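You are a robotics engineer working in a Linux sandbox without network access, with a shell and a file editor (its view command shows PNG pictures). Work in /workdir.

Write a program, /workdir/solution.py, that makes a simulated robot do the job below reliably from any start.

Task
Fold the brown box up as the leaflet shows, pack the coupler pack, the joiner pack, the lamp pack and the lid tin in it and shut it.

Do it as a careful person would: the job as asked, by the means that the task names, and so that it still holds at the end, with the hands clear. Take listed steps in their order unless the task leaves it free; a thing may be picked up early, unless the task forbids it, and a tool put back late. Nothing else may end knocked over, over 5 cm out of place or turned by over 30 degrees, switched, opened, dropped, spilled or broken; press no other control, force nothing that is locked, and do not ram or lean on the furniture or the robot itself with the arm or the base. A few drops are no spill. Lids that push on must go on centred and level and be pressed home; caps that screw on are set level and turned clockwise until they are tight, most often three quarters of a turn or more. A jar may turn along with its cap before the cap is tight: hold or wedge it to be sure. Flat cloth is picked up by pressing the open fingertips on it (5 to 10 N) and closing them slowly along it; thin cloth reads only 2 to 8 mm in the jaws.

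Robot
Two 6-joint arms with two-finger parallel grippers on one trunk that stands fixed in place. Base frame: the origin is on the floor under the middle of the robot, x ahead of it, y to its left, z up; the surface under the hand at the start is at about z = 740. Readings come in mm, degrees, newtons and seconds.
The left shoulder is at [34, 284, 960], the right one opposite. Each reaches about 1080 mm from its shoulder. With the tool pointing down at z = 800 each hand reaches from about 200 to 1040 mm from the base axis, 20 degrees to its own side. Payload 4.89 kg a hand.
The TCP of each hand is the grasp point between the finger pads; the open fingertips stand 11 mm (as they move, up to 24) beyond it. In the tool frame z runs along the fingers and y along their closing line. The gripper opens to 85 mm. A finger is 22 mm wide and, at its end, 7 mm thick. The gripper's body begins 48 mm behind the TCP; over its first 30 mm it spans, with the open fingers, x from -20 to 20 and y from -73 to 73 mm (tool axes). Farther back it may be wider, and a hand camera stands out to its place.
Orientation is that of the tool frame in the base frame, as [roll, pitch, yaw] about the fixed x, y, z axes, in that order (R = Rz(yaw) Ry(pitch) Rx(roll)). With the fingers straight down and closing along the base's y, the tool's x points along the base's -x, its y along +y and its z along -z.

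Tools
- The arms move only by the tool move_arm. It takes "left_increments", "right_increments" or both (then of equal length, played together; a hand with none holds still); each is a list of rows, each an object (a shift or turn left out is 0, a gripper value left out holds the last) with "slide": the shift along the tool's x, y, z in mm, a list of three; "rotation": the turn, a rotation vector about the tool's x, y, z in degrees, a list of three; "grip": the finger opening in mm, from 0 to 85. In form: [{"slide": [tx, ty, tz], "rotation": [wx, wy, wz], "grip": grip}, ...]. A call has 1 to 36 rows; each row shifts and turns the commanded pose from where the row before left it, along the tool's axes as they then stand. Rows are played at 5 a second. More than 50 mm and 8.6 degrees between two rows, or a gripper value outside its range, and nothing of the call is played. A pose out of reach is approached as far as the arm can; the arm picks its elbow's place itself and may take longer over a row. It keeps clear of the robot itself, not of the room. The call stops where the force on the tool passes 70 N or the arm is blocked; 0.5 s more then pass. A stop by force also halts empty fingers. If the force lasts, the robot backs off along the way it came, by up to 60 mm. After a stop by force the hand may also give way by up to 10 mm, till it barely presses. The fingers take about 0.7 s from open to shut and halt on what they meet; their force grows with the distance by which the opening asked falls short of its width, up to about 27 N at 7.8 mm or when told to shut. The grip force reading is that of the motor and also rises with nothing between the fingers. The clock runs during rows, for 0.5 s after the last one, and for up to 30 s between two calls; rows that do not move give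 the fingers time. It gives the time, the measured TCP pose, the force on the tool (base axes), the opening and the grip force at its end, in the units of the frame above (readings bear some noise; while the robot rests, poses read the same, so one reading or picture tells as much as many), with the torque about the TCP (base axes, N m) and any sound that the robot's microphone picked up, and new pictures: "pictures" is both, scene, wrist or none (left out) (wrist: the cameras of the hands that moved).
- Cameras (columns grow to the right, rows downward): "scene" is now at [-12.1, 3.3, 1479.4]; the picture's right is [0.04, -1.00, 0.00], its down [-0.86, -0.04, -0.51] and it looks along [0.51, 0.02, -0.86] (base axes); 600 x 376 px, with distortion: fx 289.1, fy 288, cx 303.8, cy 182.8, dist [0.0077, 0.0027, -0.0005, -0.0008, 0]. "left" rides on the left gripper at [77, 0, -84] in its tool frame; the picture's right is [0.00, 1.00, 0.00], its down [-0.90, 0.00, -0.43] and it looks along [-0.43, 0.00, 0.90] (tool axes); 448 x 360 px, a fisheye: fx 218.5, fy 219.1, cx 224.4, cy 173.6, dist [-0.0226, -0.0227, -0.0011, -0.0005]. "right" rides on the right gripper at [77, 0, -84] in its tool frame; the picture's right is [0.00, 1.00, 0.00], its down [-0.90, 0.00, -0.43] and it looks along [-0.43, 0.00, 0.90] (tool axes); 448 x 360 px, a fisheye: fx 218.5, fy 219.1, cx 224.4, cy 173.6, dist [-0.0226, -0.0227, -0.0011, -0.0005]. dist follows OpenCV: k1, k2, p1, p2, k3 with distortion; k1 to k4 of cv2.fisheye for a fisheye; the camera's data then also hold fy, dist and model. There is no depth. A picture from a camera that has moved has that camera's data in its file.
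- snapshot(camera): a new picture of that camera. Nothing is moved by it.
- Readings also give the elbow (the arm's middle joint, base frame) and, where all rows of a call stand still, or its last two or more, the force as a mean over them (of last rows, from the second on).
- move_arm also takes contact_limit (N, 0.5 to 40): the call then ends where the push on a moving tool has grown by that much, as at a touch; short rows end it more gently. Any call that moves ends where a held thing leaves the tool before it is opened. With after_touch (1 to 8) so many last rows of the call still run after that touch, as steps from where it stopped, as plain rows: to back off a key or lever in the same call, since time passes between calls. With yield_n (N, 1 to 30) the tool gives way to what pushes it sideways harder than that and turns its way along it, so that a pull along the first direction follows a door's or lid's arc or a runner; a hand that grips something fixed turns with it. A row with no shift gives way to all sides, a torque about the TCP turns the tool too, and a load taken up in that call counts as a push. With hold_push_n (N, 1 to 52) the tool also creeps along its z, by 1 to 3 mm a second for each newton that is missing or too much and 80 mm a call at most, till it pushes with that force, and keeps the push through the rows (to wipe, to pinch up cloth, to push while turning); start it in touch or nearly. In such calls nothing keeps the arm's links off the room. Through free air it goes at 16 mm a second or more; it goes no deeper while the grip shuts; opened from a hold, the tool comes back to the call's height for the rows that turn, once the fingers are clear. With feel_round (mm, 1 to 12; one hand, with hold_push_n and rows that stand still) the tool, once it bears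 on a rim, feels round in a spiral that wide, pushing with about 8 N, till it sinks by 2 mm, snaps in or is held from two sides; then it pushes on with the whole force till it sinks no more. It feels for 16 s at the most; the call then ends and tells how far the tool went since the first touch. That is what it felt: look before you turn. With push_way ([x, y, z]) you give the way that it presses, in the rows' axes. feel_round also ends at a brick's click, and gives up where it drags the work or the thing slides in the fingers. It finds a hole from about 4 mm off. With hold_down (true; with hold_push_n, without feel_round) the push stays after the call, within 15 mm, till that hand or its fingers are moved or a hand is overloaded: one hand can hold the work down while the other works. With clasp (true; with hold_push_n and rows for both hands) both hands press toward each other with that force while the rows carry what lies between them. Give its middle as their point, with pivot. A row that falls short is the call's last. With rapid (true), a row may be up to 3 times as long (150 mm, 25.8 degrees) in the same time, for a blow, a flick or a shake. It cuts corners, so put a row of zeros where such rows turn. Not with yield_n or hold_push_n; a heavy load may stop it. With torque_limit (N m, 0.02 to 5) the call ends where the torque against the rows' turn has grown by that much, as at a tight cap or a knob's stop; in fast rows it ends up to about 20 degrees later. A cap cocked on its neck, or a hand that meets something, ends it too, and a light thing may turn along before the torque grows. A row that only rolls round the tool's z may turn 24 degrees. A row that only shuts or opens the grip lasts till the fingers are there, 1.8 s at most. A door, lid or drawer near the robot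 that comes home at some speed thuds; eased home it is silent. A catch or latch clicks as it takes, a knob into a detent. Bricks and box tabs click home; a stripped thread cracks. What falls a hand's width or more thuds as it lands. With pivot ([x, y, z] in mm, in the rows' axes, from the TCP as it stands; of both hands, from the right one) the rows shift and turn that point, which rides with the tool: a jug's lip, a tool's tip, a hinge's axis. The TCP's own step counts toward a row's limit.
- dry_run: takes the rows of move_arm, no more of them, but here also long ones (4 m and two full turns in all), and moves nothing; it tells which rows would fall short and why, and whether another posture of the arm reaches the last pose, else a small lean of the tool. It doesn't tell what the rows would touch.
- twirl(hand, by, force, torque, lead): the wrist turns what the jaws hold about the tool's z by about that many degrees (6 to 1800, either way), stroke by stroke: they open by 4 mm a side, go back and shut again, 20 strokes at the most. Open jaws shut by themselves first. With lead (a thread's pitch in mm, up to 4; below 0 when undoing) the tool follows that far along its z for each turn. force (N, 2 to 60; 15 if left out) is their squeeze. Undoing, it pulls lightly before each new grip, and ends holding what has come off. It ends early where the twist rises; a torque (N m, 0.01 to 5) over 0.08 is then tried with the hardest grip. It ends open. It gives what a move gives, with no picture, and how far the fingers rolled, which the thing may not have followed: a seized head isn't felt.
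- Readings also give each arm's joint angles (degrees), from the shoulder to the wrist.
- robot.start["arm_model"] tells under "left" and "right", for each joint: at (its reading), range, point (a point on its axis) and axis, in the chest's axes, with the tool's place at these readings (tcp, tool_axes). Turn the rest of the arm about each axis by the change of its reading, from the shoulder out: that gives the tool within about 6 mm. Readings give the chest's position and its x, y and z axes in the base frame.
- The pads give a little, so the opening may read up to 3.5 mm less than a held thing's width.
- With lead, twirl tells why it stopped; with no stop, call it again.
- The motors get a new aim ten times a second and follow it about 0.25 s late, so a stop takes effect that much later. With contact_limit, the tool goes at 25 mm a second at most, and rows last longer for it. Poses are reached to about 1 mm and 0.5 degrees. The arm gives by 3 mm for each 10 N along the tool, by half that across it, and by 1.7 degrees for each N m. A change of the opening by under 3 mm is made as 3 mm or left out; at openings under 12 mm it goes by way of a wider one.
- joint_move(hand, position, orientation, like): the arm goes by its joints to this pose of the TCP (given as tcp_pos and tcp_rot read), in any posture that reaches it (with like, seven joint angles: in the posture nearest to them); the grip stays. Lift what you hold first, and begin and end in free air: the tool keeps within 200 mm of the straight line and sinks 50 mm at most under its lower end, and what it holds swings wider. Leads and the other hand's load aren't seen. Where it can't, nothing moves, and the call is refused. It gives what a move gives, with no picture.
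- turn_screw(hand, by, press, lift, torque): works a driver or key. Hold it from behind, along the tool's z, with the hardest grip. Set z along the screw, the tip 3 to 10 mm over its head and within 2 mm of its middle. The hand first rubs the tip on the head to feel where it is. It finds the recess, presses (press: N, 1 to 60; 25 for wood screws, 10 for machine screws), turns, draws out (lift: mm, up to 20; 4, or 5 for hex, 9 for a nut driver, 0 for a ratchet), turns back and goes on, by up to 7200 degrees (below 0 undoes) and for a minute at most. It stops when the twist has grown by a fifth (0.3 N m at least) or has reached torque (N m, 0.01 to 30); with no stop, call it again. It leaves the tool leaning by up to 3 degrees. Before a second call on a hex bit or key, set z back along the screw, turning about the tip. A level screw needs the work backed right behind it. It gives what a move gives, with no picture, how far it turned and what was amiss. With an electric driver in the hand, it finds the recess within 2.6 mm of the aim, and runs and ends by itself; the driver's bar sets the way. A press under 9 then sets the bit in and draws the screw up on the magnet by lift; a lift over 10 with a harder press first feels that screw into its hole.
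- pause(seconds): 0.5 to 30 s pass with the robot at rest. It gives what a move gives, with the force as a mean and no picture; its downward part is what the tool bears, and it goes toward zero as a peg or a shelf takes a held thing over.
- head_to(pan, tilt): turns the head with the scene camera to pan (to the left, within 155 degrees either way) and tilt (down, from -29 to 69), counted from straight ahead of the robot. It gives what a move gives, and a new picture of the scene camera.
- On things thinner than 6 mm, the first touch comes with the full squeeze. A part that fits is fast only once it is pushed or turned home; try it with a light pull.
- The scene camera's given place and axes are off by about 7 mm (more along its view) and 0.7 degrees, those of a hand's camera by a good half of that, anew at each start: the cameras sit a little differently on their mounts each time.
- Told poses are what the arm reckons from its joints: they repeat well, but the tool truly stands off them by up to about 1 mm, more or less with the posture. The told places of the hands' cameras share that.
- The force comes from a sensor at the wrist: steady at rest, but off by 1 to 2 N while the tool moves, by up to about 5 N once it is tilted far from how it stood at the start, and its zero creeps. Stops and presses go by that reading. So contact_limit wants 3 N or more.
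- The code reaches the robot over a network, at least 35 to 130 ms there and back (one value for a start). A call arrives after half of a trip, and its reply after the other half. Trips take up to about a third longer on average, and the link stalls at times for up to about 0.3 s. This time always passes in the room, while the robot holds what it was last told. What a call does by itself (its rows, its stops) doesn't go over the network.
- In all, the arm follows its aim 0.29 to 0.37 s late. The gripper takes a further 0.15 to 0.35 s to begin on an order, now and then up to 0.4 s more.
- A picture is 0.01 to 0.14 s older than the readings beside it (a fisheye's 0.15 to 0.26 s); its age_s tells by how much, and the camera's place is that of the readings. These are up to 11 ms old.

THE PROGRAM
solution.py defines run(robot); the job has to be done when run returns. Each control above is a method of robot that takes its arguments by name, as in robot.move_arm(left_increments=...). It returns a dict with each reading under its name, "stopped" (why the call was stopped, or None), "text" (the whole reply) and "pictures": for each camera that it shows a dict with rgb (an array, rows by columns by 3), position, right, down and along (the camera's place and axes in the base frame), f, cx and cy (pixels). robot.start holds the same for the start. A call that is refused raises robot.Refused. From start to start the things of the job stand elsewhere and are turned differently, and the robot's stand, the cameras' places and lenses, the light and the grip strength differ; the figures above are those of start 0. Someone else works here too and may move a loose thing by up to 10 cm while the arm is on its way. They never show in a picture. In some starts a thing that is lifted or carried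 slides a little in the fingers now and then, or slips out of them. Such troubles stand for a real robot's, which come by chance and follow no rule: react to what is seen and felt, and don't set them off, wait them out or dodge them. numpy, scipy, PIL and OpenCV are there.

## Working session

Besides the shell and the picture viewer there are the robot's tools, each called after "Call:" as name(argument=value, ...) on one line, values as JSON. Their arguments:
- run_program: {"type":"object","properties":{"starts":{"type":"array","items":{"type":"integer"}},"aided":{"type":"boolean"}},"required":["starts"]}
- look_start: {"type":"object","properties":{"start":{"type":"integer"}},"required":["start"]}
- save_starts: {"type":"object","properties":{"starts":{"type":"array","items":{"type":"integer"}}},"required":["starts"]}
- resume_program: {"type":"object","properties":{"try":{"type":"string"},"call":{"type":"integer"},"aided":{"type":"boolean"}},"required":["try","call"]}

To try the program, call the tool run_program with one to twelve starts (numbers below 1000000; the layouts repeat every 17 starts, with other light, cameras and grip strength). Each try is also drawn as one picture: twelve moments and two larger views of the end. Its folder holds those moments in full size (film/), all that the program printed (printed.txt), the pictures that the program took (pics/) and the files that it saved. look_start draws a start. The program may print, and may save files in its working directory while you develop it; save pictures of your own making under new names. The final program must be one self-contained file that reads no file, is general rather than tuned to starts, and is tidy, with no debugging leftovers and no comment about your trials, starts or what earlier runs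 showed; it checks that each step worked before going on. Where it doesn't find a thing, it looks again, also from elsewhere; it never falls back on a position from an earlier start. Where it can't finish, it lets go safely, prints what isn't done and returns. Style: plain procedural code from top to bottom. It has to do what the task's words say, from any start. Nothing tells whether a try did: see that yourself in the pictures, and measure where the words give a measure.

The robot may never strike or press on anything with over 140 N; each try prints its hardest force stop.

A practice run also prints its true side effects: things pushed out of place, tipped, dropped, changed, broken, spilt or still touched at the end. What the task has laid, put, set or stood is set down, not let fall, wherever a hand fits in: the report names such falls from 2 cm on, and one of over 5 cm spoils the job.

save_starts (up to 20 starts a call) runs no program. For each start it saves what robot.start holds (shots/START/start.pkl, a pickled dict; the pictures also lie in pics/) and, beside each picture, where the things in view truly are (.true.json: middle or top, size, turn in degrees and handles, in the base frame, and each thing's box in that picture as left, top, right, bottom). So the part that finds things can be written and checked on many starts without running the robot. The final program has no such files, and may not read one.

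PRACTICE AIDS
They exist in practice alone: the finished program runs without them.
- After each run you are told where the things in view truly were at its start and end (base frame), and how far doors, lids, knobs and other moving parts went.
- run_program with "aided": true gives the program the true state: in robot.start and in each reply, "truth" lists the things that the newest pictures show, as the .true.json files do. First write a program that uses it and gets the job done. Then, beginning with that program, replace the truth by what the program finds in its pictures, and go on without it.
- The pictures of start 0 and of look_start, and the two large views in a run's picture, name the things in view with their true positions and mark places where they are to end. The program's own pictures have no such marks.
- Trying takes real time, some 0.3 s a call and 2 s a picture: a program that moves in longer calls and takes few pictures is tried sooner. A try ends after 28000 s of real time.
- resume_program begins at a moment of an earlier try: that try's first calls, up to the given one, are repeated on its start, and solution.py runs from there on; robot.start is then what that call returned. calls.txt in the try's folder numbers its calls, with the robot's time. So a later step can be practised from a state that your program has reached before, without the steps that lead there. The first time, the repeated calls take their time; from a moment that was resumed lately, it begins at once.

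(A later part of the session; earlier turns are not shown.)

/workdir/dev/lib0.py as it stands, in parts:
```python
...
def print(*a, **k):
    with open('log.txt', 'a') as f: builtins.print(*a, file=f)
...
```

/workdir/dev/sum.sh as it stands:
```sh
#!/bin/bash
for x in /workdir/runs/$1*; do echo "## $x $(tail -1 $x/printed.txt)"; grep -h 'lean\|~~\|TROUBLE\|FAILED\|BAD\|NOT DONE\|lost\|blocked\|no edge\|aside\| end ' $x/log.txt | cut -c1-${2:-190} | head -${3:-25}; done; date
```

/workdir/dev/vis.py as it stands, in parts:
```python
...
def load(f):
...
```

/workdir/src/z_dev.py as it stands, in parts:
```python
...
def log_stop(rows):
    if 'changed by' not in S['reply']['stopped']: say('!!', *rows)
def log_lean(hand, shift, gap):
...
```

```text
truly, at the start (base frame, mm): brown box middle [409.0, 80.0, 741.0], turned -76.0 degrees; coupler pack middle [311.0, 306.0, 749.0], turned -118.0 degrees; brown box inside top [411.0, 80.0, 743.0], turned -76.0 degrees; joiner pack middle [524.0, 302.0, 749.0], turned 81.0 degrees; lamp pack middle [505.0, -134.0, 749.0], turned 114.0 degrees; lid tin middle [371.0, -184.0, 749.0], turned 79.0 degrees; brown box right back ear middle [515.0, -12.0, 741.0], turned to 0.0 degrees (shut 90.0, open 0.0); brown box right lid wing middle [590.0, 17.0, 741.0], turned to 0.0 degrees (shut 90.0, open 0.0); brown box right side middle [436.0, -31.0, 741.0], turned to 0.0 degrees (shut 90.0, open 0.0); brown box left lid wing middle [542.0, 218.0, 741.0], turned to 0.0 degrees (shut 90.0, open 0.0); brown box left back ear middle [462.0, 210.0, 741.0], turned to 0.0 degrees (shut 90.0, open 0.0); brown box left side middle [383.0, 191.0, 741.0], turned to 0.0 degrees (shut 90.0, open 0.0); brown box right front ear middle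 [354.0, -51.0, 741.0], turned to -0.0 degrees (shut 90.0, open 0.0); brown box back wall middle [489.0, 99.0, 741.0], turned to -0.0 degrees (shut 90.0, open 0.0); brown box lid middle [563.0, 117.0, 741.0], turned to -0.0 degrees (shut 90.0, open 0.0); brown box lid flap middle [633.0, 134.0, 741.0], turned to 0.0 degrees (shut 90.0, open 0.0)
truly, at the end (base frame, mm): folded red t-shirt middle [390.0, -387.0, 771.0], turned 1.0 degrees; folded red t-shirt middle [397.0, -378.0, 750.0], turned -1.0 degrees; brown box wall top middle [537.0, -4.0, 787.0], turned to 76.7 degrees (shut 90.0, open 0.0); brown box left side middle [430.0, -19.0, 764.0], turned to 89.6 degrees (shut 90.0, open 0.0); brown box left lid wing middle [432.0, -12.0, 770.0], turned to 93.3 degrees (shut 90.0, open 0.0); brown box back wall middle [464.0, 86.0, 764.0], turned to 87.2 degrees (shut 90.0, open 0.0); brown box front wall middle [539.0, -7.0, 764.0], turned to 89.5 degrees (shut 90.0, open 0.0); brown box inner wall middle [534.0, -1.0, 766.0], turned to 102.1 degrees (shut 90.0, open 0.0); brown box right side middle [573.0, 97.0, 764.0], turned to 89.6 degrees (shut 90.0, open 0.0); brown box lid middle [497.0, 45.0, 786.0], turned to 93.2 degrees (shut 90.0, open 0.0); red t-shirt middle [784.0, -500.0, 743.0], its own corners (two of the hem, then the upper outer ends) [[524.0, -318.0, 742.0], [524.0, -682.0, 745.0], [911.0, -774.0, 745.0], [911.0, -226.0, 743.0]], the middle of its top edge [1008.0, -500.0, 742.0], 100% lying open
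truly, parts that move: brown box right back ear turns from 90 (shut) to 0 (open) degrees: 0 at the start, -4 to 152.7 on the way, 89.4 at the end; brown box right lid wing turns from 90 (shut) to 0 (open) degrees: 0 at the start, -0.2 to 165.1 on the way, 94.3 at the end; brown box right side turns from 90 (shut) to 0 (open) degrees: 0 at the start, 0 to 136.4 on the way, 89.6 at the end; brown box left lid wing turns from 90 (shut) to 0 (open) degrees: 0 at the start, 0 to 163.8 on the way, 93.3 at the end; brown box left back ear turns from 90 (shut) to 0 (open) degrees: 0 at the start, -1.2 to 153.8 on the way, 89.4 at the end; brown box left side turns from 90 (shut) to 0 (open) degrees: 0 at the start, 0 to 134.9 on the way, 89.6 at the end; brown box right front ear turns from 90 (shut) to 0 (open) degrees: -0 at the start, -4 to 153.2 on the way, 89.6 at the end; brown box back wall turns from 90 (shut) to 0 (open) degrees: -0 at the start, -0.2 to 90.6 on the way, 87.2 at the end
The box is folded, packed and shut.

start 215: the program ran to its end; ended at 893 s after 533 calls; force stops 1, the hardest at 70 N; side effects: none; picture: runs/070_start215/film.png
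truly, at the start (base frame, mm): brown box middle [487.0, 105.0, 741.0], turned -85.0 degrees; coupler pack middle [344.0, 282.0, 749.0], turned -179.0 degrees; brown box inside top [489.0, 105.0, 743.0], turned -85.0 degrees; joiner pack middle [515.0, 348.0, 749.0], turned -18.0 degrees; lamp pack middle [560.0, -124.0, 749.0], turned 54.0 degrees; lid tin middle [336.0, -112.0, 749.0], turned -114.0 degrees; brown box right back ear middle [579.0, -1.0, 741.0], turned to 0.0 degrees (shut 90.0, open 0.0); brown box right lid wing middle [657.0, 17.0, 741.0], turned to 0.0 degrees (shut 90.0, open 0.0); brown box right side middle [498.0, -9.0, 741.0], turned to 0.0 degrees (shut 90.0, open 0.0); brown box right front ear middle [414.0, -17.0, 741.0], turned to -0.0 degrees (shut 90.0, open 0.0); box leaflet middle [880.0, 75.0, 873.0], turned -81.0 degrees; brown box lid middle [645.0, 120.0, 741.0], turned to -0.0 degrees (shut 90.0, open 0.0); brown box back wall middle [569.0, 112.0, 741.0], turned to -0.0 degrees (shut 90.0, open 0.0); brown box lid flap middle [717.0, 126.0, 741.0], turned to 0.0 degrees (shut 90.0, open 0.0); brown box left lid wing middle [638.0, 223.0, 741.0], turned to 0.0 degrees (shut 90.0, open 0.0); brown box left back ear middle [558.0, 226.0, 741.0], turned to 0.0 degrees (shut 90.0, open 0.0)
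truly, at the end (base frame, mm): brown box middle [529.0, 152.0, 742.0], turned 97.0 degrees; coupler pack middle [338.0, 304.0, 749.0], turned -152.0 degrees; brown box inside top [528.0, 152.0, 743.0], turned 97.0 degrees; joiner pack middle [518.0, 365.0, 749.0], turned 1.0 degrees; lamp pack middle [532.0, -150.0, 749.0], turned 51.0 degrees; lid tin middle [336.0, -112.0, 749.0], turned -114.0 degrees; brown box lid flap middle [307.0, 124.0, 755.0], turned to 48.9 degrees (shut 90.0, open 0.0); brown box lid middle [372.0, 132.0, 742.0], turned to 0.1 degrees (shut 90.0, open 0.0); brown box back wall middle [448.0, 142.0, 742.0], turned to -0.1 degrees (shut 90.0, open 0.0); brown box left lid wing middle [383.0, 29.0, 742.0], turned to 0.7 degrees (shut 90.0, open 0.0); brown box right lid wing middle [356.0, 234.0, 742.0], turned to 0.7 degrees (shut 90.0, open 0.0); brown box right back ear middle [464.0, 211.0, 765.0], turned to 87.6 degrees (shut 90.0, open 0.0); brown box left back ear middle [482.0, 79.0, 765.0], turned to 88.3 degrees (shut 90.0, open 0.0); brown box left side middle [541.0, 61.0, 764.0], turned to 88.6 degrees (shut 90.0, open 0.0); brown box right side middle [518.0, 244.0, 764.0], turned to 88.6 degrees (shut 90.0, open 0.0); brown box wall top middle [585.0, 159.0, 787.0], turned to 77.8 degrees (shut 90.0, open 0.0)
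truly, parts that move: brown box right back ear turns from 90 (shut) to 0 (open) degrees: 0 at the start, -2.8 to 154.4 on the way, 87.6 at the end; brown box right lid wing turns from 90 (shut) to 0 (open) degrees: 0 at the start, 0 to 0.7 on the way, 0.7 at the end; brown box right side turns from 90 (shut) to 0 (open) degrees: 0 at the start, 0 to 135.8 on the way, 88.6 at the end; brown box right front ear turns from 90 (shut) to 0 (open) degrees: -0 at the start, -2.9 to 152.5 on the way, 89.6 at the end; brown box lid turns from 90 (shut) to 0 (open) degrees: -0 at the start, -0.2 to 0.3 on the way, 0.1 at the end; brown box back wall turns from 90 (shut) to 0 (open) degrees: -0 at the start, -0.3 to 0.3 on the way, -0.1 at the end; brown box lid flap turns from 90 (shut) to 0 (open) degrees: 0 at the start, 0 to 84.9 on the way, 48.9 at the end; brown box left lid wing turns from 90 (shut) to 0 (open) degrees: 0 at the start, -0.2 to 0.7 on the way, 0.7 at the end
Not done: fold the flap up; fold the first wing up; fold the second wing up; raise the back wall; pack the things; shut the lid

start 216: the program ran to its end; ended at 1074 s after 651 calls; force stops 0; side effects: none; picture: runs/070_start216/film.png
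truly, at the start (base frame, mm): brown box middle [623.0, -49.0, 741.0], turned -34.0 degrees; coupler pack middle [570.0, 201.0, 749.0], turned -52.0 degrees; brown box inside top [624.0, -48.0, 743.0], turned -34.0 degrees; joiner pack middle [463.0, 87.0, 749.0], turned -5.0 degrees; lamp pack middle [896.0, -49.0, 749.0], turned -171.0 degrees; lid tin middle [816.0, -159.0, 749.0], turned -73.0 degrees; brown box inner wall middle [549.0, -160.0, 741.0], turned to -0.0 degrees (shut 90.0, open 0.0); brown box wall top middle [563.0, -139.0, 741.0], turned to -0.0 degrees (shut 90.0, open 0.0); brown box front wall middle [577.0, -117.0, 741.0], turned to -0.0 degrees (shut 90.0, open 0.0); brown box left front ear middle [481.0, -56.0, 741.0], turned to -0.0 degrees (shut 90.0, open 0.0); brown box right front ear middle [671.0, -182.0, 741.0], turned to -0.0 degrees (shut 90.0, open 0.0); brown box left side middle [528.0, 14.0, 741.0], turned to 0.0 degrees (shut 90.0, open 0.0); brown box right side middle [718.0, -112.0, 741.0], turned to 0.0 degrees (shut 90.0, open 0.0); brown box left lid wing middle [625.0, 142.0, 741.0], turned to 0.0 degrees (shut 90.0, open 0.0); brown box left back ear middle [573.0, 82.0, 741.0], turned to 0.0 degrees (shut 90.0, open 0.0); brown box back wall middle [668.0, 19.0, 741.0], turned to -0.0 degrees (shut 90.0, open 0.0)
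truly, at the end (base frame, mm): brown box right side middle [607.0, -80.0, 764.0], turned to 89.7 degrees (shut 90.0, open 0.0); brown box wall top middle [595.0, 27.0, 787.0], turned to 79.7 degrees (shut 90.0, open 0.0); brown box left side middle [685.0, 86.0, 764.0], turned to 89.7 degrees (shut 90.0, open 0.0); brown box front wall middle [592.0, 29.0, 764.0], turned to 89.5 degrees (shut 90.0, open 0.0); brown box inner wall middle [599.0, 26.0, 766.0], turned to 99.3 degrees (shut 90.0, open 0.0); brown box lid middle [652.0, 0.0, 785.0], turned to 94.0 degrees (shut 90.0, open 0.0); brown box back wall middle [700.0, -22.0, 764.0], turned to 87.3 degrees (shut 90.0, open 0.0); box leaflet middle [926.0, 305.0, 873.0], turned -51.0 degrees; folded red t-shirt middle [903.0, -352.0, 771.0], turned 46.0 degrees; folded red t-shirt middle [901.0, -340.0, 750.0], turned 44.0 degrees
truly, parts that move: brown box inner wall turns from 90 (shut) to 0 (open) degrees: -0 at the start, -0 to 143.2 on the way, 99.3 at the end; brown box wall top turns from 90 (shut) to 0 (open) degrees: -0 at the start, -0.1 to 80.4 on the way, 79.7 at the end; brown box front wall turns from 90 (shut) to 0 (open) degrees: -0 at the start, -0.1 to 90.6 on the way, 89.5 at the end; brown box left front ear turns from 90 (shut) to 0 (open) degrees: -0 at the start, -3.2 to 153.5 on the way, 89.6 at the end; brown box right front ear turns from 90 (shut) to 0 (open) degrees: -0 at the start, -2.6 to 151.8 on the way, 89.6 at the end; brown box left side turns from 90 (shut) to 0 (open) degrees: 0 at the start, 0 to 136 on the way, 89.7 at the end; brown box right side turns from 90 (shut) to 0 (open) degrees: 0 at the start, 0 to 135.7 on the way, 89.7 at the end; brown box left lid wing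 turns from 90 (shut) to 0 (open) degrees: 0 at the start, -0.1 to 164.4 on the way, 94 at the end
The box is folded, packed and shut.

start 217: the program ran to its end; ended at 721 s after 406 calls; force stops 0; side effects: none; picture: runs/070_start217/film.png
truly, at the start (base frame, mm): brown box middle [467.0, -121.0, 741.0], turned -145.0 degrees; coupler pack middle [580.0, 164.0, 749.0], turned -157.0 degrees; brown box inside top [468.0, -123.0, 743.0], turned -145.0 degrees; joiner pack middle [247.0, 160.0, 749.0], turned 75.0 degrees; lamp pack middle [299.0, -277.0, 749.0], turned 92.0 degrees; lid tin middle [266.0, -179.0, 749.0], turned 178.0 degrees; box leaflet middle [824.0, 11.0, 873.0], turned -82.0 degrees; brown box lid flap middle [599.0, -311.0, 741.0], turned to 0.0 degrees (shut 90.0, open 0.0); brown box right lid wing middle [474.0, -313.0, 741.0], turned to 0.0 degrees (shut 90.0, open 0.0); folded red t-shirt middle [340.0, -487.0, 771.0], turned 1.0 degrees; red t-shirt middle [734.0, -600.0, 743.0], its own corners (two of the hem, then the upper outer ends) [[474.0, -417.0, 742.0], [475.0, -782.0, 745.0], [861.0, -874.0, 745.0], [861.0, -325.0, 743.0]], the middle of its top edge [958.0, -600.0, 742.0], 100% lying open; brown box lid middle [558.0, -251.0, 741.0], turned to -0.0 degrees (shut 90.0, open 0.0); brown box left front ear middle [513.0, 13.0, 741.0], turned to -0.0 degrees (shut 90.0, open 0.0); folded red t-shirt middle [347.0, -477.0, 750.0], turned -1.0 degrees; brown box left side middle [561.0, -56.0, 741.0], turned to 0.0 degrees (shut 90.0, open 0.0); brown box right back ear middle [420.0, -253.0, 741.0], turned to 0.0 degrees (shut 90.0, open 0.0)
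truly, at the end (base frame, mm): brown box middle [517.0, -131.0, 742.0], turned 144.0 degrees; coupler pack middle [580.0, 164.0, 749.0], turned -157.0 degrees; brown box inside top [516.0, -133.0, 743.0], turned 144.0 degrees; joiner pack middle [247.0, 160.0, 749.0], turned 75.0 degrees; lamp pack middle [290.0, -273.0, 749.0], turned 82.0 degrees; lid tin middle [266.0, -179.0, 749.0], turned 178.0 degrees; brown box lid middle [425.0, -260.0, 742.0], turned to 0.2 degrees (shut 90.0, open 0.0); brown box lid flap middle [383.0, -318.0, 742.0], turned to -0.0 degrees (shut 90.0, open 0.0); brown box back wall middle [469.0, -198.0, 742.0], turned to -0.2 degrees (shut 90.0, open 0.0); brown box right lid wing middle [339.0, -202.0, 742.0], turned to 0.7 degrees (shut 90.0, open 0.0); brown box left lid wing middle [507.0, -322.0, 742.0], turned to 0.5 degrees (shut 90.0, open 0.0); brown box right back ear middle [430.0, -139.0, 765.0], turned to 87.7 degrees (shut 90.0, open 0.0); brown box left back ear middle [538.0, -216.0, 765.0], turned to 87.6 degrees (shut 90.0, open 0.0); brown box right side middle [443.0, -78.0, 764.0], turned to 88.7 degrees (shut 90.0, open 0.0); brown box left side middle [592.0, -185.0, 764.0], turned to 88.7 degrees (shut 90.0, open 0.0); folded red t-shirt middle [333.0, -492.0, 771.0], turned 3.0 degrees
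truly, parts that move: brown box lid flap turns from 90 (shut) to 0 (open) degrees: 0 at the start, 0 to 0.1 on the way, -0 at the end; brown box right lid wing turns from 90 (shut) to 0 (open) degrees: 0 at the start, 0 to 0.7 on the way, 0.7 at the end; brown box lid turns from 90 (shut) to 0 (open) degrees: -0 at the start, -0.2 to 0.3 on the way, 0.2 at the end; brown box left front ear turns from 90 (shut) to 0 (open) degrees: -0 at the start, -2.1 to 152.7 on the way, 89.6 at the end; brown box left side turns from 90 (shut) to 0 (open) degrees: 0 at the start, 0 to 135.4 on the way, 88.7 at the end; brown box right back ear turns from 90 (shut) to 0 (open) degrees: 0 at the start, -1.9 to 154.1 on the way, 87.7 at the end; brown box inner wall turns from 90 (shut) to 0 (open) degrees: 0 at the start, 0 to 146.2 on the way, 98 at the end; brown box wall top turns from 90 (shut) to 0 (open) degrees: -0 at the start, -0 to 81.3 on the way, 81 at the end
Not done: fold the flap up; fold the first wing up; fold the second wing up; raise the back wall; pack the things; shut the lid

start 222: the program ran to its end; ended at 1337 s after 739 calls; force stops 0; side effects: none; picture: runs/070_start222/film.png
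truly, at the start (base frame, mm): brown box middle [463.0, -20.0, 741.0], turned 118.0 degrees; coupler pack middle [286.0, 218.0, 749.0], turned 138.0 degrees; brown box inside top [462.0, -20.0, 743.0], turned 118.0 degrees; joiner pack middle [288.0, 105.0, 749.0], turned -80.0 degrees; lamp pack middle [556.0, -216.0, 749.0], turned -88.0 degrees; lid tin middle [251.0, -219.0, 749.0], turned -34.0 degrees; brown box left side middle [518.0, -120.0, 741.0], turned to 0.0 degrees (shut 90.0, open 0.0); brown box left back ear middle [446.0, -158.0, 741.0], turned to 0.0 degrees (shut 90.0, open 0.0); brown box left front ear middle [592.0, -80.0, 741.0], turned to -0.0 degrees (shut 90.0, open 0.0); brown box left lid wing middle [371.0, -187.0, 741.0], turned to 0.0 degrees (shut 90.0, open 0.0); brown box right front ear middle [483.0, 121.0, 741.0], turned to -0.0 degrees (shut 90.0, open 0.0); box leaflet middle [784.0, 63.0, 873.0], turned -92.0 degrees; brown box inner wall middle [580.0, 44.0, 741.0], turned to 0.0 degrees (shut 90.0, open 0.0); brown box back wall middle [391.0, -58.0, 741.0], turned to -0.0 degrees (shut 90.0, open 0.0); brown box wall top middle [558.0, 32.0, 741.0], turned to -0.0 degrees (shut 90.0, open 0.0); brown box front wall middle [535.0, 19.0, 741.0], turned to -0.0 degrees (shut 90.0, open 0.0)
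truly, at the end (base frame, mm): folded red t-shirt middle [340.0, -437.0, 771.0], turned 1.0 degrees; folded red t-shirt middle [347.0, -428.0, 750.0], turned -1.0 degrees; brown box wall top middle [522.0, 11.0, 787.0], turned to 78.0 degrees (shut 90.0, open 0.0); brown box back wall middle [481.0, -98.0, 764.0], turned to 87.2 degrees (shut 90.0, open 0.0); brown box front wall middle [523.0, 14.0, 764.0], turned to 89.5 degrees (shut 90.0, open 0.0); brown box inner wall middle [521.0, 7.0, 766.0], turned to 100.9 degrees (shut 90.0, open 0.0); brown box right side middle [417.0, -9.0, 764.0], turned to 89.6 degrees (shut 90.0, open 0.0); brown box lid middle [500.0, -48.0, 786.0], turned to 93.2 degrees (shut 90.0, open 0.0); brown box left side middle [588.0, -74.0, 764.0], turned to 89.6 degrees (shut 90.0, open 0.0); box leaflet middle [793.0, 63.0, 873.0], turned -90.0 degrees; red t-shirt middle [734.0, -550.0, 743.0], its own corners (two of the hem, then the upper outer ends) [[474.0, -368.0, 742.0], [474.0, -732.0, 745.0], [861.0, -824.0, 745.0], [861.0, -276.0, 743.0]], the middle of its top edge [958.0, -550.0, 742.0], 100% lying open
truly, parts that move: brown box left side turns from 90 (shut) to 0 (open) degrees: 0 at the start, 0 to 134.8 on the way, 89.6 at the end; brown box left back ear turns from 90 (shut) to 0 (open) degrees: 0 at the start, -1.2 to 152.9 on the way, 89.4 at the end; brown box left front ear turns from 90 (shut) to 0 (open) degrees: -0 at the start, -1.2 to 151.8 on the way, 89.6 at the end; brown box left lid wing turns from 90 (shut) to 0 (open) degrees: 0 at the start, 0 to 164.4 on the way, 94.1 at the end; brown box right front ear turns from 90 (shut) to 0 (open) degrees: -0 at the start, -1.2 to 154.5 on the way, 89.6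 at the end; brown box inner wall turns from 90 (shut) to 0 (open) degrees: 0 at the start, 0 to 147 on the way, 100.9 at the end; brown box back wall turns from 90 (shut) to 0 (open) degrees: -0 at the start, -0.7 to 90.6 on the way, 87.2 at the end; brown box wall top turns from 90 (shut) to 0 (open) degrees: -0 at the start, -0.1 to 80.5 on the way, 78 at the end
The box is folded, packed and shut.

start 230: the program ran to its end; ended at 1153 s after 635 calls; force stops 0; side effects: none; picture: runs/070_start230/film.png
truly, at the start (base frame, mm): brown box middle [493.0, 78.0, 741.0], turned -58.0 degrees; coupler pack middle [516.0, 302.0, 749.0], turned 99.0 degrees; brown box inside top [495.0, 79.0, 743.0], turned -58.0 degrees; joiner pack middle [447.0, 383.0, 749.0], turned -31.0 degrees; lamp pack middle [595.0, -121.0, 749.0], turned 53.0 degrees; lid tin middle [376.0, -123.0, 749.0], turned 47.0 degrees; brown box right side middle [554.0, -19.0, 741.0], turned to 0.0 degrees (shut 90.0, open 0.0); brown box right back ear middle [622.0, 24.0, 741.0], turned to 0.0 degrees (shut 90.0, open 0.0); brown box right front ear middle [482.0, -64.0, 741.0], turned to -0.0 degrees (shut 90.0, open 0.0); brown box right lid wing middle [684.0, 75.0, 741.0], turned to 0.0 degrees (shut 90.0, open 0.0); brown box left lid wing middle [575.0, 251.0, 741.0], turned to 0.0 degrees (shut 90.0, open 0.0); brown box back wall middle [563.0, 121.0, 741.0], turned to -0.0 degrees (shut 90.0, open 0.0); brown box front wall middle [424.0, 34.0, 741.0], turned to -0.0 degrees (shut 90.0, open 0.0); brown box lid middle [627.0, 162.0, 741.0], turned to -0.0 degrees (shut 90.0, open 0.0); brown box left back ear middle [502.0, 217.0, 741.0], turned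 to 0.0 degrees (shut 90.0, open 0.0); brown box wall top middle [402.0, 21.0, 741.0], turned to -0.0 degrees (shut 90.0, open 0.0)
truly, at the end (base frame, mm): folded red t-shirt middle [440.0, -337.0, 771.0], turned 1.0 degrees; folded red t-shirt middle [447.0, -328.0, 750.0], turned -1.0 degrees; brown box wall top middle [555.0, 12.0, 787.0], turned to 76.6 degrees (shut 90.0, open 0.0); brown box front wall middle [556.0, 9.0, 764.0], turned to 89.5 degrees (shut 90.0, open 0.0); brown box back wall middle [530.0, 125.0, 764.0], turned to 87.2 degrees (shut 90.0, open 0.0); brown box inner wall middle [555.0, 16.0, 766.0], turned to 102.2 degrees (shut 90.0, open 0.0); brown box lid middle [542.0, 74.0, 787.0], turned to 92.7 degrees (shut 90.0, open 0.0); brown box left side middle [454.0, 47.0, 764.0], turned to 89.6 degrees (shut 90.0, open 0.0); brown box left lid wing middle [458.0, 52.0, 770.0], turned to 92.0 degrees (shut 90.0, open 0.0); brown box right side middle [633.0, 87.0, 764.0], turned to 89.6 degrees (shut 90.0, open 0.0); red t-shirt middle [834.0, -450.0, 743.0], its own corners (two of the hem, then the upper outer ends) [[574.0, -268.0, 742.0], [574.0, -632.0, 745.0], [961.0, -724.0, 745.0], [961.0, -176.0, 743.0]], the middle of its top edge [1058.0, -450.0, 742.0], 100% lying open
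truly, parts that move: brown box right side turns from 90 (shut) to 0 (open) degrees: 0 at the start, 0 to 135.4 on the way, 89.6 at the end; brown box right back ear turns from 90 (shut) to 0 (open) degrees: 0 at the start, -2.2 to 154.9 on the way, 90 at the end; brown box right front ear turns from 90 (shut) to 0 (open) degrees: -0 at the start, -2.2 to 153.6 on the way, 89.6 at the end; brown box right lid wing turns from 90 (shut) to 0 (open) degrees: 0 at the start, -0.1 to 164.4 on the way, 94 at the end; brown box left lid wing turns from 90 (shut) to 0 (open) degrees: 0 at the start, 0 to 160.7 on the way, 92 at the end; brown box back wall turns from 90 (shut) to 0 (open) degrees: -0 at the start, -0.2 to 90.6 on the way, 87.2 at the end; brown box front wall turns from 90 (shut) to 0 (open) degrees: -0 at the start, -0.1 to 90.6 on the way, 89.5 at the end; brown box lid turns from 90 (shut) to 0 (open) degrees: -0 at the start, -0.2 to 93 on the way, 92.7 at the end
The box is folded, packed and shut.
```

```bash
cd /workdir && for x in runs/070_*; do echo "## $x $(grep TURNED $x/log.txt) $(tail -1 $x/printed.txt | cut -c1-70)"; sed -n '/TURNED/,$p' $x/log.txt | grep -h '!!\|~~\|TROUBLE\|FAILED\|BAD\|NOT DONE\|lost\|blocked\|no edge\|aside' | cut -c1-150 | head -8; done
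```

```text
## runs/070_start204 TURNED [478. -87.  71.] The box is folded, packed and shut.
[223] !! | l [-0.5 45.8 57.9] F[ 0.3  0.2 -0.4] w20 STOP stopped in row 3 (left hand): the held thing left the tool; the commanded pose is now the mea
   ~~ ['left hand out of reach, approached as far as the arm can: row 2 (row 2: the arm would meet the other arm; short by 14.0 mm and 0.0 degrees)']
   ~~ ['left hand out of reach, approached as far as the arm can: row 1 (row 1: the arm would meet the other arm; short by 14.0 mm and 2.0 degrees)']
   ~~ ['left hand out of reach, approached as far as the arm can: row 1 (row 1: the arm would meet the other arm; short by 14.0 mm and 4.0 degrees)']
[415] !! | l [ 0.6 45.5 52. ] F[ 0.   0.5 -0.2] w20 STOP stopped in row 3 (left hand): the held thing left the tool; the commanded pose is now the mea
[453] !! | r [-168.2    0.8   41.1] F[-0.1  0.2  0.3] w36 STOP stopped in row 4 (right hand): the held thing left the tool; the commanded pose is now 
[486] !! | l [20.5 14.7 54.4] F[ 0.5  0.3 -0.6] w20 STOP stopped in row 3 (left hand): the held thing left the tool; the commanded pose is now the mea
[513] !! | r [-46.7 -15.2  37.1] F[ 1.8 -0.   0.7] w26 STOP stopped in row 3 (right hand): the held thing left the tool; the commanded pose is now the
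## runs/070_start205 TURNED [481. -43. 169.] The box is folded, packed and shut.
[267] !! | r [-0.7 44.8 48.4] F[ 0.4 -0.2  0.7] w18 STOP stopped in row 3 (right hand): the held thing left the tool; the commanded pose is now the me
[580] !! | r [118.2  -1.3  46.6] F[-0.5 -0.8 -1.1] w20 STOP stopped in row 3 (right hand): the held thing left the tool; the commanded pose is now the
     FAILED LBE=87 LS=89 flap=12 RBE=88 RS=89 [ 0.1 -0.   0.3]
[652] !! | r [117.5  -0.6  53.8] F[-0.9 -0.4 -0.5] w20 STOP stopped in row 3 (right hand): the held thing left the tool; the commanded pose is now the
    find d34 0.86 moved [ 1.  -0.2 -0. ] err [-2.8 -1.4  0.3] BAD IW=102 LBE=87 LS=89 flap=81 RBE=88 RS=89
[707] !! | r [161.3  35.3  48.2] F[-0.2 -0.4  0.3] w20 STOP stopped in row 3 (right hand): the held thing left the tool; the commanded pose is now the
[734] !! | r [172.5 134.3   0.5] F[-0.4 -0.4  1.6] w14 STOP stopped in row 2 (right hand): the force on the tool passed its limit at 70 N (the reading
[740] no edge | r [171.8 127.5   0.6] F[0.4 7.3 7.8] w14 
## runs/070_start207 TURNED [538. -98. -89.] The box is folded, packed and shut.
[347] !! | l [ 1.  46.7 45.8] F[-0.  -0.2 -0.6] w20 STOP stopped in row 3 (left hand): the held thing left the tool; the commanded pose is now the mea
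   ~~ ['right hand out of reach, approached as far as the arm can: row 2 (row 2: the arm would meet the other arm; short by 17.0 mm and 0.0 degrees)']
   ~~ ['right hand out of reach, approached as far as the arm can: row 1 (row 1: the arm would meet the other arm; short by 17.0 mm and 2.0 degrees)']
   ~~ ['right hand out of reach, approached as far as the arm can: row 1 (row 1: the arm would meet the other arm; short by 17.0 mm and 4.0 degrees)']
[419] !! | l [ 0.7 46.6 45.9] F[-0.7  0.3 -1.3] w20 STOP stopped in row 3 (left hand): the held thing left the tool; the commanded pose is now the mea
[485] !! | r [  0.2 -46.3  48. ] F[-0.1  0.6  0.4] w20 STOP stopped in row 3 (right hand): the held thing left the tool; the commanded pose is now the
[561] !! | r [ 20.8 -15.3  49. ] F[ 0.2 -0.4  0.6] w10 STOP stopped in row 3 (right hand): the held thing left the tool; the commanded pose is now the
[586] !! | l [-48.2  14.6  35.9] F[ 1.2 -1.   1.3] w35 STOP stopped in row 3 (left hand): the held thing left the tool; the commanded pose is now the 
## runs/070_start208 TURNED [658.  12. 115.] The box is folded, packed and shut.
   ~~ ['right hand out of reach, approached as far as the arm can: row 2 (row 2: the arm would meet the other arm; short by 6.0 mm and 0.0 degrees)']
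[406] !! | l [  0.6 -44.8  50.6] F[ 0.   0.1 -1. ] w19 STOP stopped in row 3 (left hand): the held thing left the tool; the commanded pose is now the 
    find d21 0.69 moved [ 1.5 -1.6 -0.1] err [-2.7  0.6  0.2] BAD 
[484] !! | l [ 21.7 -10.5  52.4] F[-0.5 -0.4 -1.1] w19 STOP stopped in row 3 (left hand): the held thing left the tool; the commanded pose is now the 
[515] !! | r [-48.9  15.3  37.1] F[ 0.5 -1.   1.7] w27 STOP stopped in row 3 (right hand): the held thing left the tool; the commanded pose is now the
[581] !! | r [121.8   0.5  51.5] F[-0.8 -1.7 -1.7] w20 STOP stopped in row 3 (right hand): the held thing left the tool; the commanded pose is now the
[663] !! | r [119.4  -0.6  57.8] F[-1.4 -2.1 -1.8] w20 STOP stopped in row 4 (right hand): the held thing left the tool; the commanded pose is now the
[763] !! | l [161.5 -34.7  50.5] F[-0.2 -0.4 -0.7] w21 STOP stopped in row 3 (left hand): the held thing left the tool; the commanded pose is now the 
## runs/070_start212 TURNED [525. -53. 252.] The box is folded, packed and shut.
    find d15 0.68 moved [1.2 2.2 0.2] err [-3.1  0.3 -0.2] BAD 
   ~~ ['left hand out of reach, approached as far as the arm can: row 2 (row 2: the arm would meet the other arm; short by 11.0 mm and 0.0 degrees)']
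   ~~ ['left hand out of reach, approached as far as the arm can: row 1 (row 1: the arm would meet the other arm; short by 12.0 mm and 2.0 degrees)']
   ~~ ['left hand out of reach, approached as far as the arm can: row 1 (row 1: the arm would meet the other arm; short by 12.0 mm and 4.0 degrees)']
    find d22 0.67 moved [ 0.4 -4.4  0.8] err [ 3.4 -1.8 -0.2] BAD FW=38 IW=84 LBE=88 LFE=86 LS=82 RBE=89 RFE=86 RS=80
[498] !! | r [18.9 11.7 44.2] F[-0.6  0.4  0. ] w20 STOP stopped in row 3 (right hand): the held thing left the tool; the commanded pose is now the me
[525] !! | l [-49.2 -15.3  35.5] F[ 0.7 -0.2  1.7] w28 STOP stopped in row 3 (left hand): the held thing left the tool; the commanded pose is now the 
[535] !! | r [17.7 13.2 38. ] F[-0.7  0.6 -0.1] w20 STOP stopped in row 3 (right hand): the held thing left the tool; the commanded pose is now the me
## runs/070_start213 TURNED [508.  43.  86.] The box is folded, packed and shut.
[262] !! | r [ -0.1 -45.7  46.8] F[ 0.2 -0.9  0.1] w20 STOP stopped in row 3 (right hand): the held thing left the tool; the commanded pose is now the
   ~~ ['left hand out of reach, approached as far as the arm can: row 2 (row 2: the arm would meet the other arm; short by 16.0 mm and 0.0 degrees)']
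   ~~ ['left hand out of reach, approached as far as the arm can: row 1 (row 1: the arm would meet the other arm; short by 17.0 mm and 2.0 degrees)']
   ~~ ['left hand out of reach, approached as far as the arm can: row 1 (row 1: the arm would meet the other arm; short by 17.0 mm and 4.0 degrees)']
[396] !! | l [ 0.6 45.6 53.5] F[-0.5  0.4 -0.7] w20 STOP stopped in row 3 (left hand): the held thing left the tool; the commanded pose is now the mea
    find d21 0.62 moved [ 1.5 -1.4 -0.3] err [-2.6 -0.9 -0.1] BAD 
[475] !! | l [20.2 15.1 48.6] F[-0.8 -0.7 -1.6] w20 STOP stopped in row 3 (left hand): the held thing left the tool; the commanded pose is now the mea
[598] !! | r [117.8   0.6  46.8] F[ 1.3 -0.3 -0.4] w20 STOP stopped in row 3 (right hand): the held thing left the tool; the commanded pose is now the
## runs/070_start214 TURNED [484.  40. 130.] The box is folded, packed and shut.
[462] !! | l [ -0.5 -44.9  48.3] F[ 0.2 -1.1 -0.1] w20 STOP stopped in row 3 (left hand): the held thing left the tool; the commanded pose is now the 
[531] !! | l [ 20.5 -11.7  38.3] F[ 0.1  0.2 -0.8] w20 STOP stopped in row 3 (left hand): the held thing left the tool; the commanded pose is now the 
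[560] !! | r [-47.6  15.2  37.2] F[2.  0.8 1.5] w26 STOP stopped in row 3 (right hand): the held thing left the tool; the commanded pose is now the me
[572] !! | l [ 21.7 -12.4  32.6] F[ 0.7 -0.6 -0.8] w20 STOP stopped in row 3 (left hand): the held thing left the tool; the commanded pose is now the 
[666] !! | r [118.9   0.3  50. ] F[-0.   0.3  1.6] w20 STOP stopped in row 3 (right hand): the held thing left the tool; the commanded pose is now the
[779] !! | l [161.6 -34.1  48.1] F[-0.1 -1.2  0.2] w20 STOP stopped in row 3 (left hand): the held thing left the tool; the commanded pose is now the 
[846] !! | r [-0.3 10.1 46.6] F[-0.2  0.3  0.5] w20 STOP stopped in row 3 (right hand): the held thing left the tool; the commanded pose is now the me
## runs/070_start215 TURNED [496. 150. 187.] Not done: fold the flap up; fold the first wing up; fold the second wi
[452] !! | l [ -0.2 -45.6  48.3] F[ 0.9  0.1 -0.8] w19 STOP stopped in row 3 (left hand): the held thing left the tool; the commanded pose is now the 
[508] !! | l [  0.5 -45.5  48.8] F[ 1.1  0.4 -1. ] w20 STOP stopped in row 3 (left hand): the held thing left the tool; the commanded pose is now the 
[635] !! | r [21.6 13.8 46.2] F[-1.8 -0.2  0. ] w18 STOP stopped in row 3 (right hand): the held thing left the tool; the commanded pose is now the me
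[673] !! | r [21.1 12.3 33. ] F[-1.1  0.9  0.1] w20 STOP stopped in row 3 (right hand): the held thing left the tool; the commanded pose is now the me
[762] !! | l [120.7   0.4  57.4] F[-1.  -0.7  1. ] w19 STOP stopped in row 3 (left hand): the held thing left the tool; the commanded pose is now the 
     FAILED LBE=88 LS=89 flap=48 RBE=88 RS=89 WT=78 [-0.  -0.2 -0.4]
     FAILED LBE=88 LS=89 flap=49 RBE=88 RS=89 WT=78 [0.8 0.3 0. ]
[881] !! | l [120.5  -0.1  46.3] F[-1.6 -1.1  0.5] w20 STOP stopped in row 3 (left hand): the held thing left the tool; the commanded pose is now the 
## runs/070_start216 TURNED [639.   1. -25.] The box is folded, packed and shut.
[257] !! | r [ -0.7 -44.8  45.4] F[ 0.   0.  -1.6] w20 STOP stopped in row 3 (right hand): the held thing left the tool; the commanded pose is now the
[320] !! | l [-0.5 45.3 45.8] F[-1.   0.1 -0.1] w20 STOP stopped in row 3 (left hand): the held thing left the tool; the commanded pose is now the mea
[380] !! | l [-0.2 45.  46.3] F[-0.5 -0.2  0.5] w20 STOP stopped in row 3 (left hand): the held thing left the tool; the commanded pose is now the mea
[438] !! | r [ -1.4 -45.3  50.2] F[-0.7 -0.1 -1.9] w20 STOP stopped in row 3 (right hand): the held thing left the tool; the commanded pose is now the
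[510] !! | r [ 17.7 -14.1  53.4] F[-0.5  0.8 -1.7] w29 STOP stopped in row 3 (right hand): the held thing left the tool; the commanded pose is now the
[546] !! | r [ 20.3 -11.9  47.5] F[-0.1  0.9 -1.8] w19 STOP stopped in row 4 (right hand): the held thing left the tool; the commanded pose is now the
[587] !! | l [117.7  -0.6  55.3] F[ 0.3  0.4 -0.7] w19 STOP stopped in row 4 (left hand): the held thing left the tool; the commanded pose is now the 
    aside lamp pack [276.9  53.3   4.1] [216.3 197.    0. ]
## runs/070_start217 TURNED [ 509. -129.  235.] Not done: fold the flap up; fold the first wing up; fold the second wi
[240] !! | r [-0.3 45.1 52. ] F[ 0.6  0.2 -0.4] w20 STOP stopped in row 3 (right hand): the held thing left the tool; the commanded pose is now the me
[421] !! | r [-0.8 44.7 54. ] F[ 0.4 -0.1 -0.9] w20 STOP stopped in row 3 (right hand): the held thing left the tool; the commanded pose is now the me
[496] !! | r [20.9 11.9 56.7] F[ 0.   0.1 -0.7] w19 STOP stopped in row 3 (right hand): the held thing left the tool; the commanded pose is now the me
[537] !! | r [18.7 12.3 47.8] F[-0.  -0.1 -0.4] w19 STOP stopped in row 4 (right hand): the held thing left the tool; the commanded pose is now the me
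[548] !! | r [-56.4  65.3  67. ] F[ 0.9 -0.4 -1.4] w0 STOP stopped in row 4 (left hand): the held thing left the tool; the commanded pose is now the m
[586] blocked | r [264.3  -0.1  36.8] F[ 0.1 -0.3 -0.1] w35 STOP stopped in row 6 (right hand): the force on the tool changed by as much as was asked;
[596] !! | l [119.7   0.2  59.9] F[-0.6 -1.4 -1.5] w20 STOP stopped in row 4 (left hand): the held thing left the tool; the commanded pose is now the 
     FAILED LBE=88 LS=89 RBE=88 RS=89 [-0.3 -0.8  0.4]
## runs/070_start222 TURNED [486. -42. 248.] The box is folded, packed and shut.
[212] !! | r [-0.6 45.1 53.2] F[ 1.  -1.1 -1.1] w19 STOP stopped in row 3 (right hand): the held thing left the tool; the commanded pose is now the me
   ~~ ['left hand out of reach, approached as far as the arm can: row 2 (row 2: the arm would meet the other arm; short by 4.0 mm and 0.0 degrees)']
[408] !! | r [ 0.6 45.2 58.5] F[ 1.  -0.4 -1.8] w20 STOP stopped in row 3 (right hand): the held thing left the tool; the commanded pose is now the me
[485] !! | r [20.8 11.5 55.9] F[ 0.7  0.4 -2.3] w20 STOP stopped in row 3 (right hand): the held thing left the tool; the commanded pose is now the me
[526] !! | r [19.6 13.1 51.7] F[-0.4  0.7 -2.7] w20 STOP stopped in row 4 (right hand): the held thing left the tool; the commanded pose is now the me
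[618] !! | l [119.9  -0.8  60.4] F[-0.2  0.9 -0.7] w20 STOP stopped in row 4 (left hand): the held thing left the tool; the commanded pose is now the 
[653] !! | l [160.5 -35.   55.2] F[ 0.7  0.3 -0.9] w18 STOP stopped in row 3 (left hand): the held thing left the tool; the commanded pose is now the 
    aside lamp pack [132.7 135.9   3.9] [127.7 198.4   0. ]
## runs/070_start230 TURNED [526.  66. 103.] The box is folded, packed and shut.
   ~~ ['right hand out of reach, approached as far as the arm can: row 2 (row 2: the arm would meet the other arm; short by 17.0 mm and 0.0 degrees)']
   ~~ ['right hand out of reach, approached as far as the arm can: row 1 (row 1: the arm would meet the other arm; short by 16.0 mm and 2.0 degrees)']
   ~~ ['right hand out of reach, approached as far as the arm can: row 1 (row 1: the arm would meet the other arm; short by 16.0 mm and 4.0 degrees)']
    find d21 0.69 moved [ 1.  -0.9 -0.5] err [-3.1 -0.6 -0.7] BAD 
[513] !! | l [ 21.2 -10.4  55.3] F[-0.5 -0.3 -0.4] w20 STOP stopped in row 3 (left hand): the held thing left the tool; the commanded pose is now the 
[541] !! | r [-48.   14.9  36.3] F[0.8 1.3 2. ] w26 STOP stopped in row 3 (right hand): the held thing left the tool; the commanded pose is now the me
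[553] !! | l [ 19.9 -11.9  42.3] F[-0.4  0.5  0.7] w20 STOP stopped in row 3 (left hand): the held thing left the tool; the commanded pose is now the 
[615] !! | r [119.7   0.3  51.6] F[ 1.3  0.3 -0.8] w20 STOP stopped in row 3 (right hand): the held thing left the tool; the commanded pose is now the
```

```bash
cd /workdir && sed -i 's/|| *$//' dev/sum.sh; sed -i "s/    if 'changed by' not in S\['reply'\]\['stopped'\]: say/    if 'changed by' not in S['reply']['stopped'] and ('held thing' not in S['reply']['stopped'] or S['carried']): say/" src/z_dev.py; grep -n "passed its limit\|TURNED" runs/070_start{205,207,214,215}/log.txt | cut -c11-120; echo; sed -n '/=== fold the flap/,$p' runs/070_start215/log.txt | grep -v "held thing" | cut -c1-170 | head -34
```

```text
tart205/log.txt:8:TURNED [481. -43. 169.]
tart205/log.txt:132:[734] !! | r [172.5 134.3   0.5] F[-0.4 -0.4  1.6] w14 STOP stopped in row 2 (right hand):
tart207/log.txt:4:[35] !! | r [-152.9   -1.3    2.6] F[ 0.2 -2.   2.5] w0 STOP stopped in row 16 (right hand):
tart207/log.txt:13:TURNED [538. -98. -89.]
tart207/log.txt:123:[632] !! | l [-66.7  19.6  97.8] F[ 0.9  1.8 -3.9] w37 STOP stopped in row 3 (left hand): 
tart214/log.txt:3:[16] !! | l [-151.6    9.3    2.8] F[-0.2  1.6  3.3] w0 STOP stopped in row 14 (left hand): 
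tart214/log.txt:14:TURNED [484.  40. 130.]
tart215/log.txt:7:[88] !! | l [-151.7   15.3    3.1] F[ 0.5 -0.6  2.9] w0 STOP stopped in row 17 (left hand): 
tart215/log.txt:21:TURNED [496. 150. 187.]

[706] === fold the flap up 
    find d26 0.88 moved [-0.3  0.3 -0.1] err [-0.4 -0.1 -0.2]  LBE=88 LS=89 RBE=88 RS=89 WT=78
[717] hold | l [119.4   0.5   7. ] F[ 7.5 -1.9 39.1] w21 
    find d27 0.63 moved [ 0.2  0.2 -0.1] err [-0.6 -0.3 -0.3]  IW=101 LBE=88 LS=89 RBE=88 RS=89 WT=78
[732] catch, edge off 0.8 | r [260.4   0.4   0.5] F[13.9  0.7  7.9] w36 
[735] lifted | r [233.2   0.5  35.1] F[25.   2.2  5.8] w37 
[752] overfolded | r [212.5   1.1  19.2] F[31.8  2.4 -3. ] w36 
    find d28 0.72 moved [ 4.4 -1.2 -0.1] err [-0.  -0.2 -0.4]  LBE=88 LS=89 flap=48 RBE=88 RS=89 WT=78
    folds flap [55 87 82 63 40]
     FAILED LBE=88 LS=89 flap=48 RBE=88 RS=89 WT=78 [-0.  -0.2 -0.4]
[772] === fold the flap up 
    find d29 0.84 moved [0.8 0.6 0.2] err [-0.9 -0.7 -0.2]  IW=101 LBE=88 LS=89 flap=48 RBE=88 RS=89 WT=78
[785] hold | l [120.1   0.3   6.8] F[ 6.6 -1.4 40. ] w20 
    rival 0.59 0.59 [-0.4  0.1  0. ]
    find d31 0.59 moved [-0.4  0.1  0. ] err [ 0.5 -0.9 -0.2]  
[810] overfolded | r [211.5   0.6  18.4] F[31.3  1.9 -4.6] w36 
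    find d32 0.72 moved [ 8.8 -0.1  0.2] err [0.7 0.2 0. ]  LBE=88 LS=89 flap=49 RBE=88 RS=89 WT=78
    find d33 0.73 moved [ 0.  -0.1 -0. ] err [0.8 0.3 0. ]  
    folds flap [63 84 82 77 41]
     FAILED LBE=88 LS=89 flap=49 RBE=88 RS=89 WT=78 [0.8 0.3 0. ]
[831] === fold the flap up 
    find d34 0.84 moved [1.  0.3 0.2] err [-0.2  0.2  0.2]  IW=101 LBE=88 LS=89 flap=49 RBE=88 RS=89 WT=78
[844] hold | l [120.    0.3   6.8] F[ 7.2 -4.  39. ] w21 
    rival 0.58 0.58 [ 0.1  0.1 -0. ]
    find d36 0.58 moved [ 0.1  0.2 -0. ] err [-0.4  0.   0.2]  
[870] overfolded | r [210.9  -0.1  18.1] F[31.2  0.9 -3.8] w36 
    find d37 0.75 moved [ 9.3 -0.9  0.1] err [ 0.3 -0.2  0.3]  LBE=88 LS=89 flap=49 RBE=88 RS=89 WT=78
    find d38 0.73 moved [-0.2  0.1 -0. ] err [ 0.5 -0.3  0.3]  
    folds flap [64 87 83 75 45]
     FAILED LBE=88 LS=89 flap=49 RBE=88 RS=89 WT=78 [ 0.5 -0.3  0.3]
NOT DONE fold the flap up
     end LBE=88 LS=89 flap=49 RBE=88 RS=89 WT=78 [ 0.5 -0.3  0.3]
```

```bash
cd /workdir && for r in 070_start205 070_start214 070_start222 070_start204 064_start37 064_start40; do echo "# $r"; sed -n '/=== fold the flap/,/=== fold the first wing/p' runs/$r/log.txt | grep "hold\|catch\|lifted\|overfolded\|lean\|FAILED" | grep -v "held thing" | cut -c1-100; done; grep lean runs/070_start215/log.txt | tail -3; sed -n 118,126p runs/070_start207/log.txt | cut -c1-140
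```

```text
# 070_start205
[535] hold | r [119.5  -0.5   7.2] F[ 6.7  1.2 39.3] w21 
[550] catch, edge off -0.4 | l [259.2   0.2   0.3] F[13.8  0.6  6.1] w36 
[553] lifted | l [225.1   0.2  34.9] F[ 0.3  0.7 -0.3] w36 
[570] overfolded | l [203.1  -0.   21.4] F[1.6 0.9 1.6] w36 
     FAILED LBE=87 LS=89 flap=12 RBE=88 RS=89 [ 0.1 -0.   0.3]
[603] hold | r [119.9  -0.2   7.1] F[ 7.2  4.8 39.6] w21 
[621] catch, edge off -2.1 | l [257.5   0.2   0.2] F[13.2  0.4  6. ] w36 
[624] lifted | l [224.3   0.2  34.4] F[3.3 1.1 0.3] w36 
[642] overfolded | l [201.7  -0.   21.7] F[5.2 0.1 3.7] w36 
# 070_start214
[614] hold | r [119.6  -0.6   7. ] F[-0.2  6.9 38.1] w22 
[634] catch, edge off -1.1 | l [258.5  -1.1   0.2] F[14.7 -1.1 10.4] w36 
[637] lifted | l [226.3  -0.8  34.1] F[ 3.2 -0.8  2.3] w36 
[654] overfolded | l [202.5  -1.4  22.3] F[ 5.1 -1.5  5.6] w36 
# 070_start222
[569] hold | l [119.7   0.7   6.6] F[-2.6 -6.  38.2] w22 
[586] catch, edge off 0.8 | r [260.4  -0.8   0.2] F[14.7 -0.4  3.1] w36 
[589] lifted | r [227.3  -0.3  36. ] F[4.5 0.5 0.5] w36 
[606] overfolded | r [204.9  -0.4  22.2] F[6.4 0.3 1.3] w36 
# 070_start204
[557] hold | r [120.2  -0.8   7.4] F[-4.7  3.1 38.4] w21 
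[578] catch, edge off -0.8 | l [258.8  -0.6  -0.4] F[14.7 -0.7  4.4] w35 
[582] lifted | l [225.   -0.1  33.6] F[3.8 0.2 1.8] w35 
[599] overfolded | l [204.1  -1.   22.1] F[4.6 0.  4.3] w35 
# 064_start37
[434] hold | l [120.4  -0.9   6.7] F[-4.1  5.4 36.5] w21 
[450] catch, edge off -0.5 | r [259.1  -0.9   0.4] F[13.3 -1.5  0.2] w36 
[454] lifted | r [225.9  -0.9  38.3] F[ 4.7 -1.8  6.3] w36 
[472] overfolded | r [202.7  -0.4  20.7] F[ 2.1 -2.2  2.3] w36 
# 064_start40
[428] hold | r [120.    0.6   7.2] F[-5.7 -3.1 36.9] w22 
[446] catch, edge off -1.4 | l [258.2  -0.1   0.6] F[12.4 -0.8  0.6] w37 
[450] lifted | l [225.   -0.4  38.1] F[4.1 0.3 6.6] w37 
[467] overfolded | l [202.6  -0.3  22. ] F[ 5.2 -0.3  3.4] w36 
[618] press clicks 0 | r [-63.8 -64.   46. ] F[-11.   -3.9  50.9] w0 | l [-56.5  15.1  21. ] F[ 4.8  1.6 -1.2] w10 
[620] grip 6 clicks 0 | r [-63.4 -63.9  45.9] F[-9.7 -3.3 51.1] w0 | l [-56.3  15.1  21. ] F[ 2.1  2.  -1. ] w10 
[622] grip 9 clicks 0 | r [-63.5 -63.8  45.6] F[-10.1  -2.9  50.5] w0 | l [-56.1  14.8  20.9] F[ 0.8  0.2 -1. ] w10 
[623] grip 12 clicks 0 | r [-63.4 -63.7  45.5] F[-9.1 -2.6 50.3] w0 | l [-56.1  15.2  21.4] F[-0.5 -0.2 -1.2] w13 
[624] grip 0 clicks 2 | r [-63.2 -63.6  45.5] F[-9.4 -2.7 50.2] w0 | l [-55.7  14.7  20.6] F[ 3.5 -1.3 -1. ] w10 
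[632] !! | l [-66.7  19.6  97.8] F[ 0.9  1.8 -3.9] w37 STOP stopped in row 3 (left hand): the force on the tool passed its limit at 81 N (th
    find d25 0.83 moved [ 2.9 -0.7  0.6] err [ 1.2 -0.8  0.1]  FW=90 RBE=88 WT=78
    folds front top inner ('side', 1) ('side', -1) [57 38 41 37 42 41 38]
[644] === fold the flap up 
```

```bash
cd /workdir && ls runs/070_start215/film runs/070_start207/film | tr '\n' ' '; head -c 600 dev/near.py; python3 - <<'EOF'
import pickle
from PIL import Image
im=Image.new('RGB',(448*2+600,376))
d=pickle.load(open('runs/070_start215/d027.pkl','rb'))
for i,c in enumerate(('left','right')): im.paste(Image.fromarray(d['pics'][c]['rgb']),(448*i,0)); print(c, d['pics'][c]['position'], d['pics'][c]['along'])
d=pickle.load(open('runs/070_start215/d030.pkl','rb')); print(d['pics'].keys())
d=pickle.load(open('runs/070_start215/d031.pkl','rb')); print(d['pics'].keys())
im.paste(Image.fromarray(d['pics']['scene']['rgb']),(896,0))
im.save('v/f215.png')
EOF
```

```text
runs/070_start207/film: 00_0s.png 01_41s.png 02_77s.png 03_133s.png 04_176s.png 05_285s.png 06_399s.png 07_500s.png 08_603s.png 09_826s.png 10_978s.png 11_1142s.png  runs/070_start215/film: 00_0s.png 01_39s.png 02_93s.png 03_135s.png 04_193s.png 05_294s.png 06_348s.png 07_496s.png 08_615s.png 09_721s.png 10_893s.png 11_893s.png exec(open('/workdir/dev/vis.py').read())
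rows=[]
for run in ('048_start0','048_start1'):
    survey_of(run)
    fs=sorted(glob.glob(f'/workdir/runs/{run}/d*_near.pkl'))
    ims=[]; tops=[]
    for k,name in enumerate(['coupler pack','lid tin','joiner pack','lamp pack']):
        d=load(fs[3*k]); v=list(d['views'].values())[0]; t=d['T'][name]
        ims.append(v['rgb'])
        g=plane((0,0),45,0.2,t['size'][2]); g[...,:2]=g[...,:2]@rz(t['yaw'])[:2,:2].T+t['centre'][:2]
        top=np.nan_to_num(sample(v['rgb'].astype(np.float32),project(v,g))).astype(np.uint8)[:448,:448][::-1,::-1].copy()
   left [362.6 135.2 877.7] [ 8.e-03  6.e-04 -1.e+00]
right [318.1 129.5 961.8] [-0.4259 -0.0481 -0.9035]
dict_keys(['left', 'right'])
dict_keys(['scene'])
```

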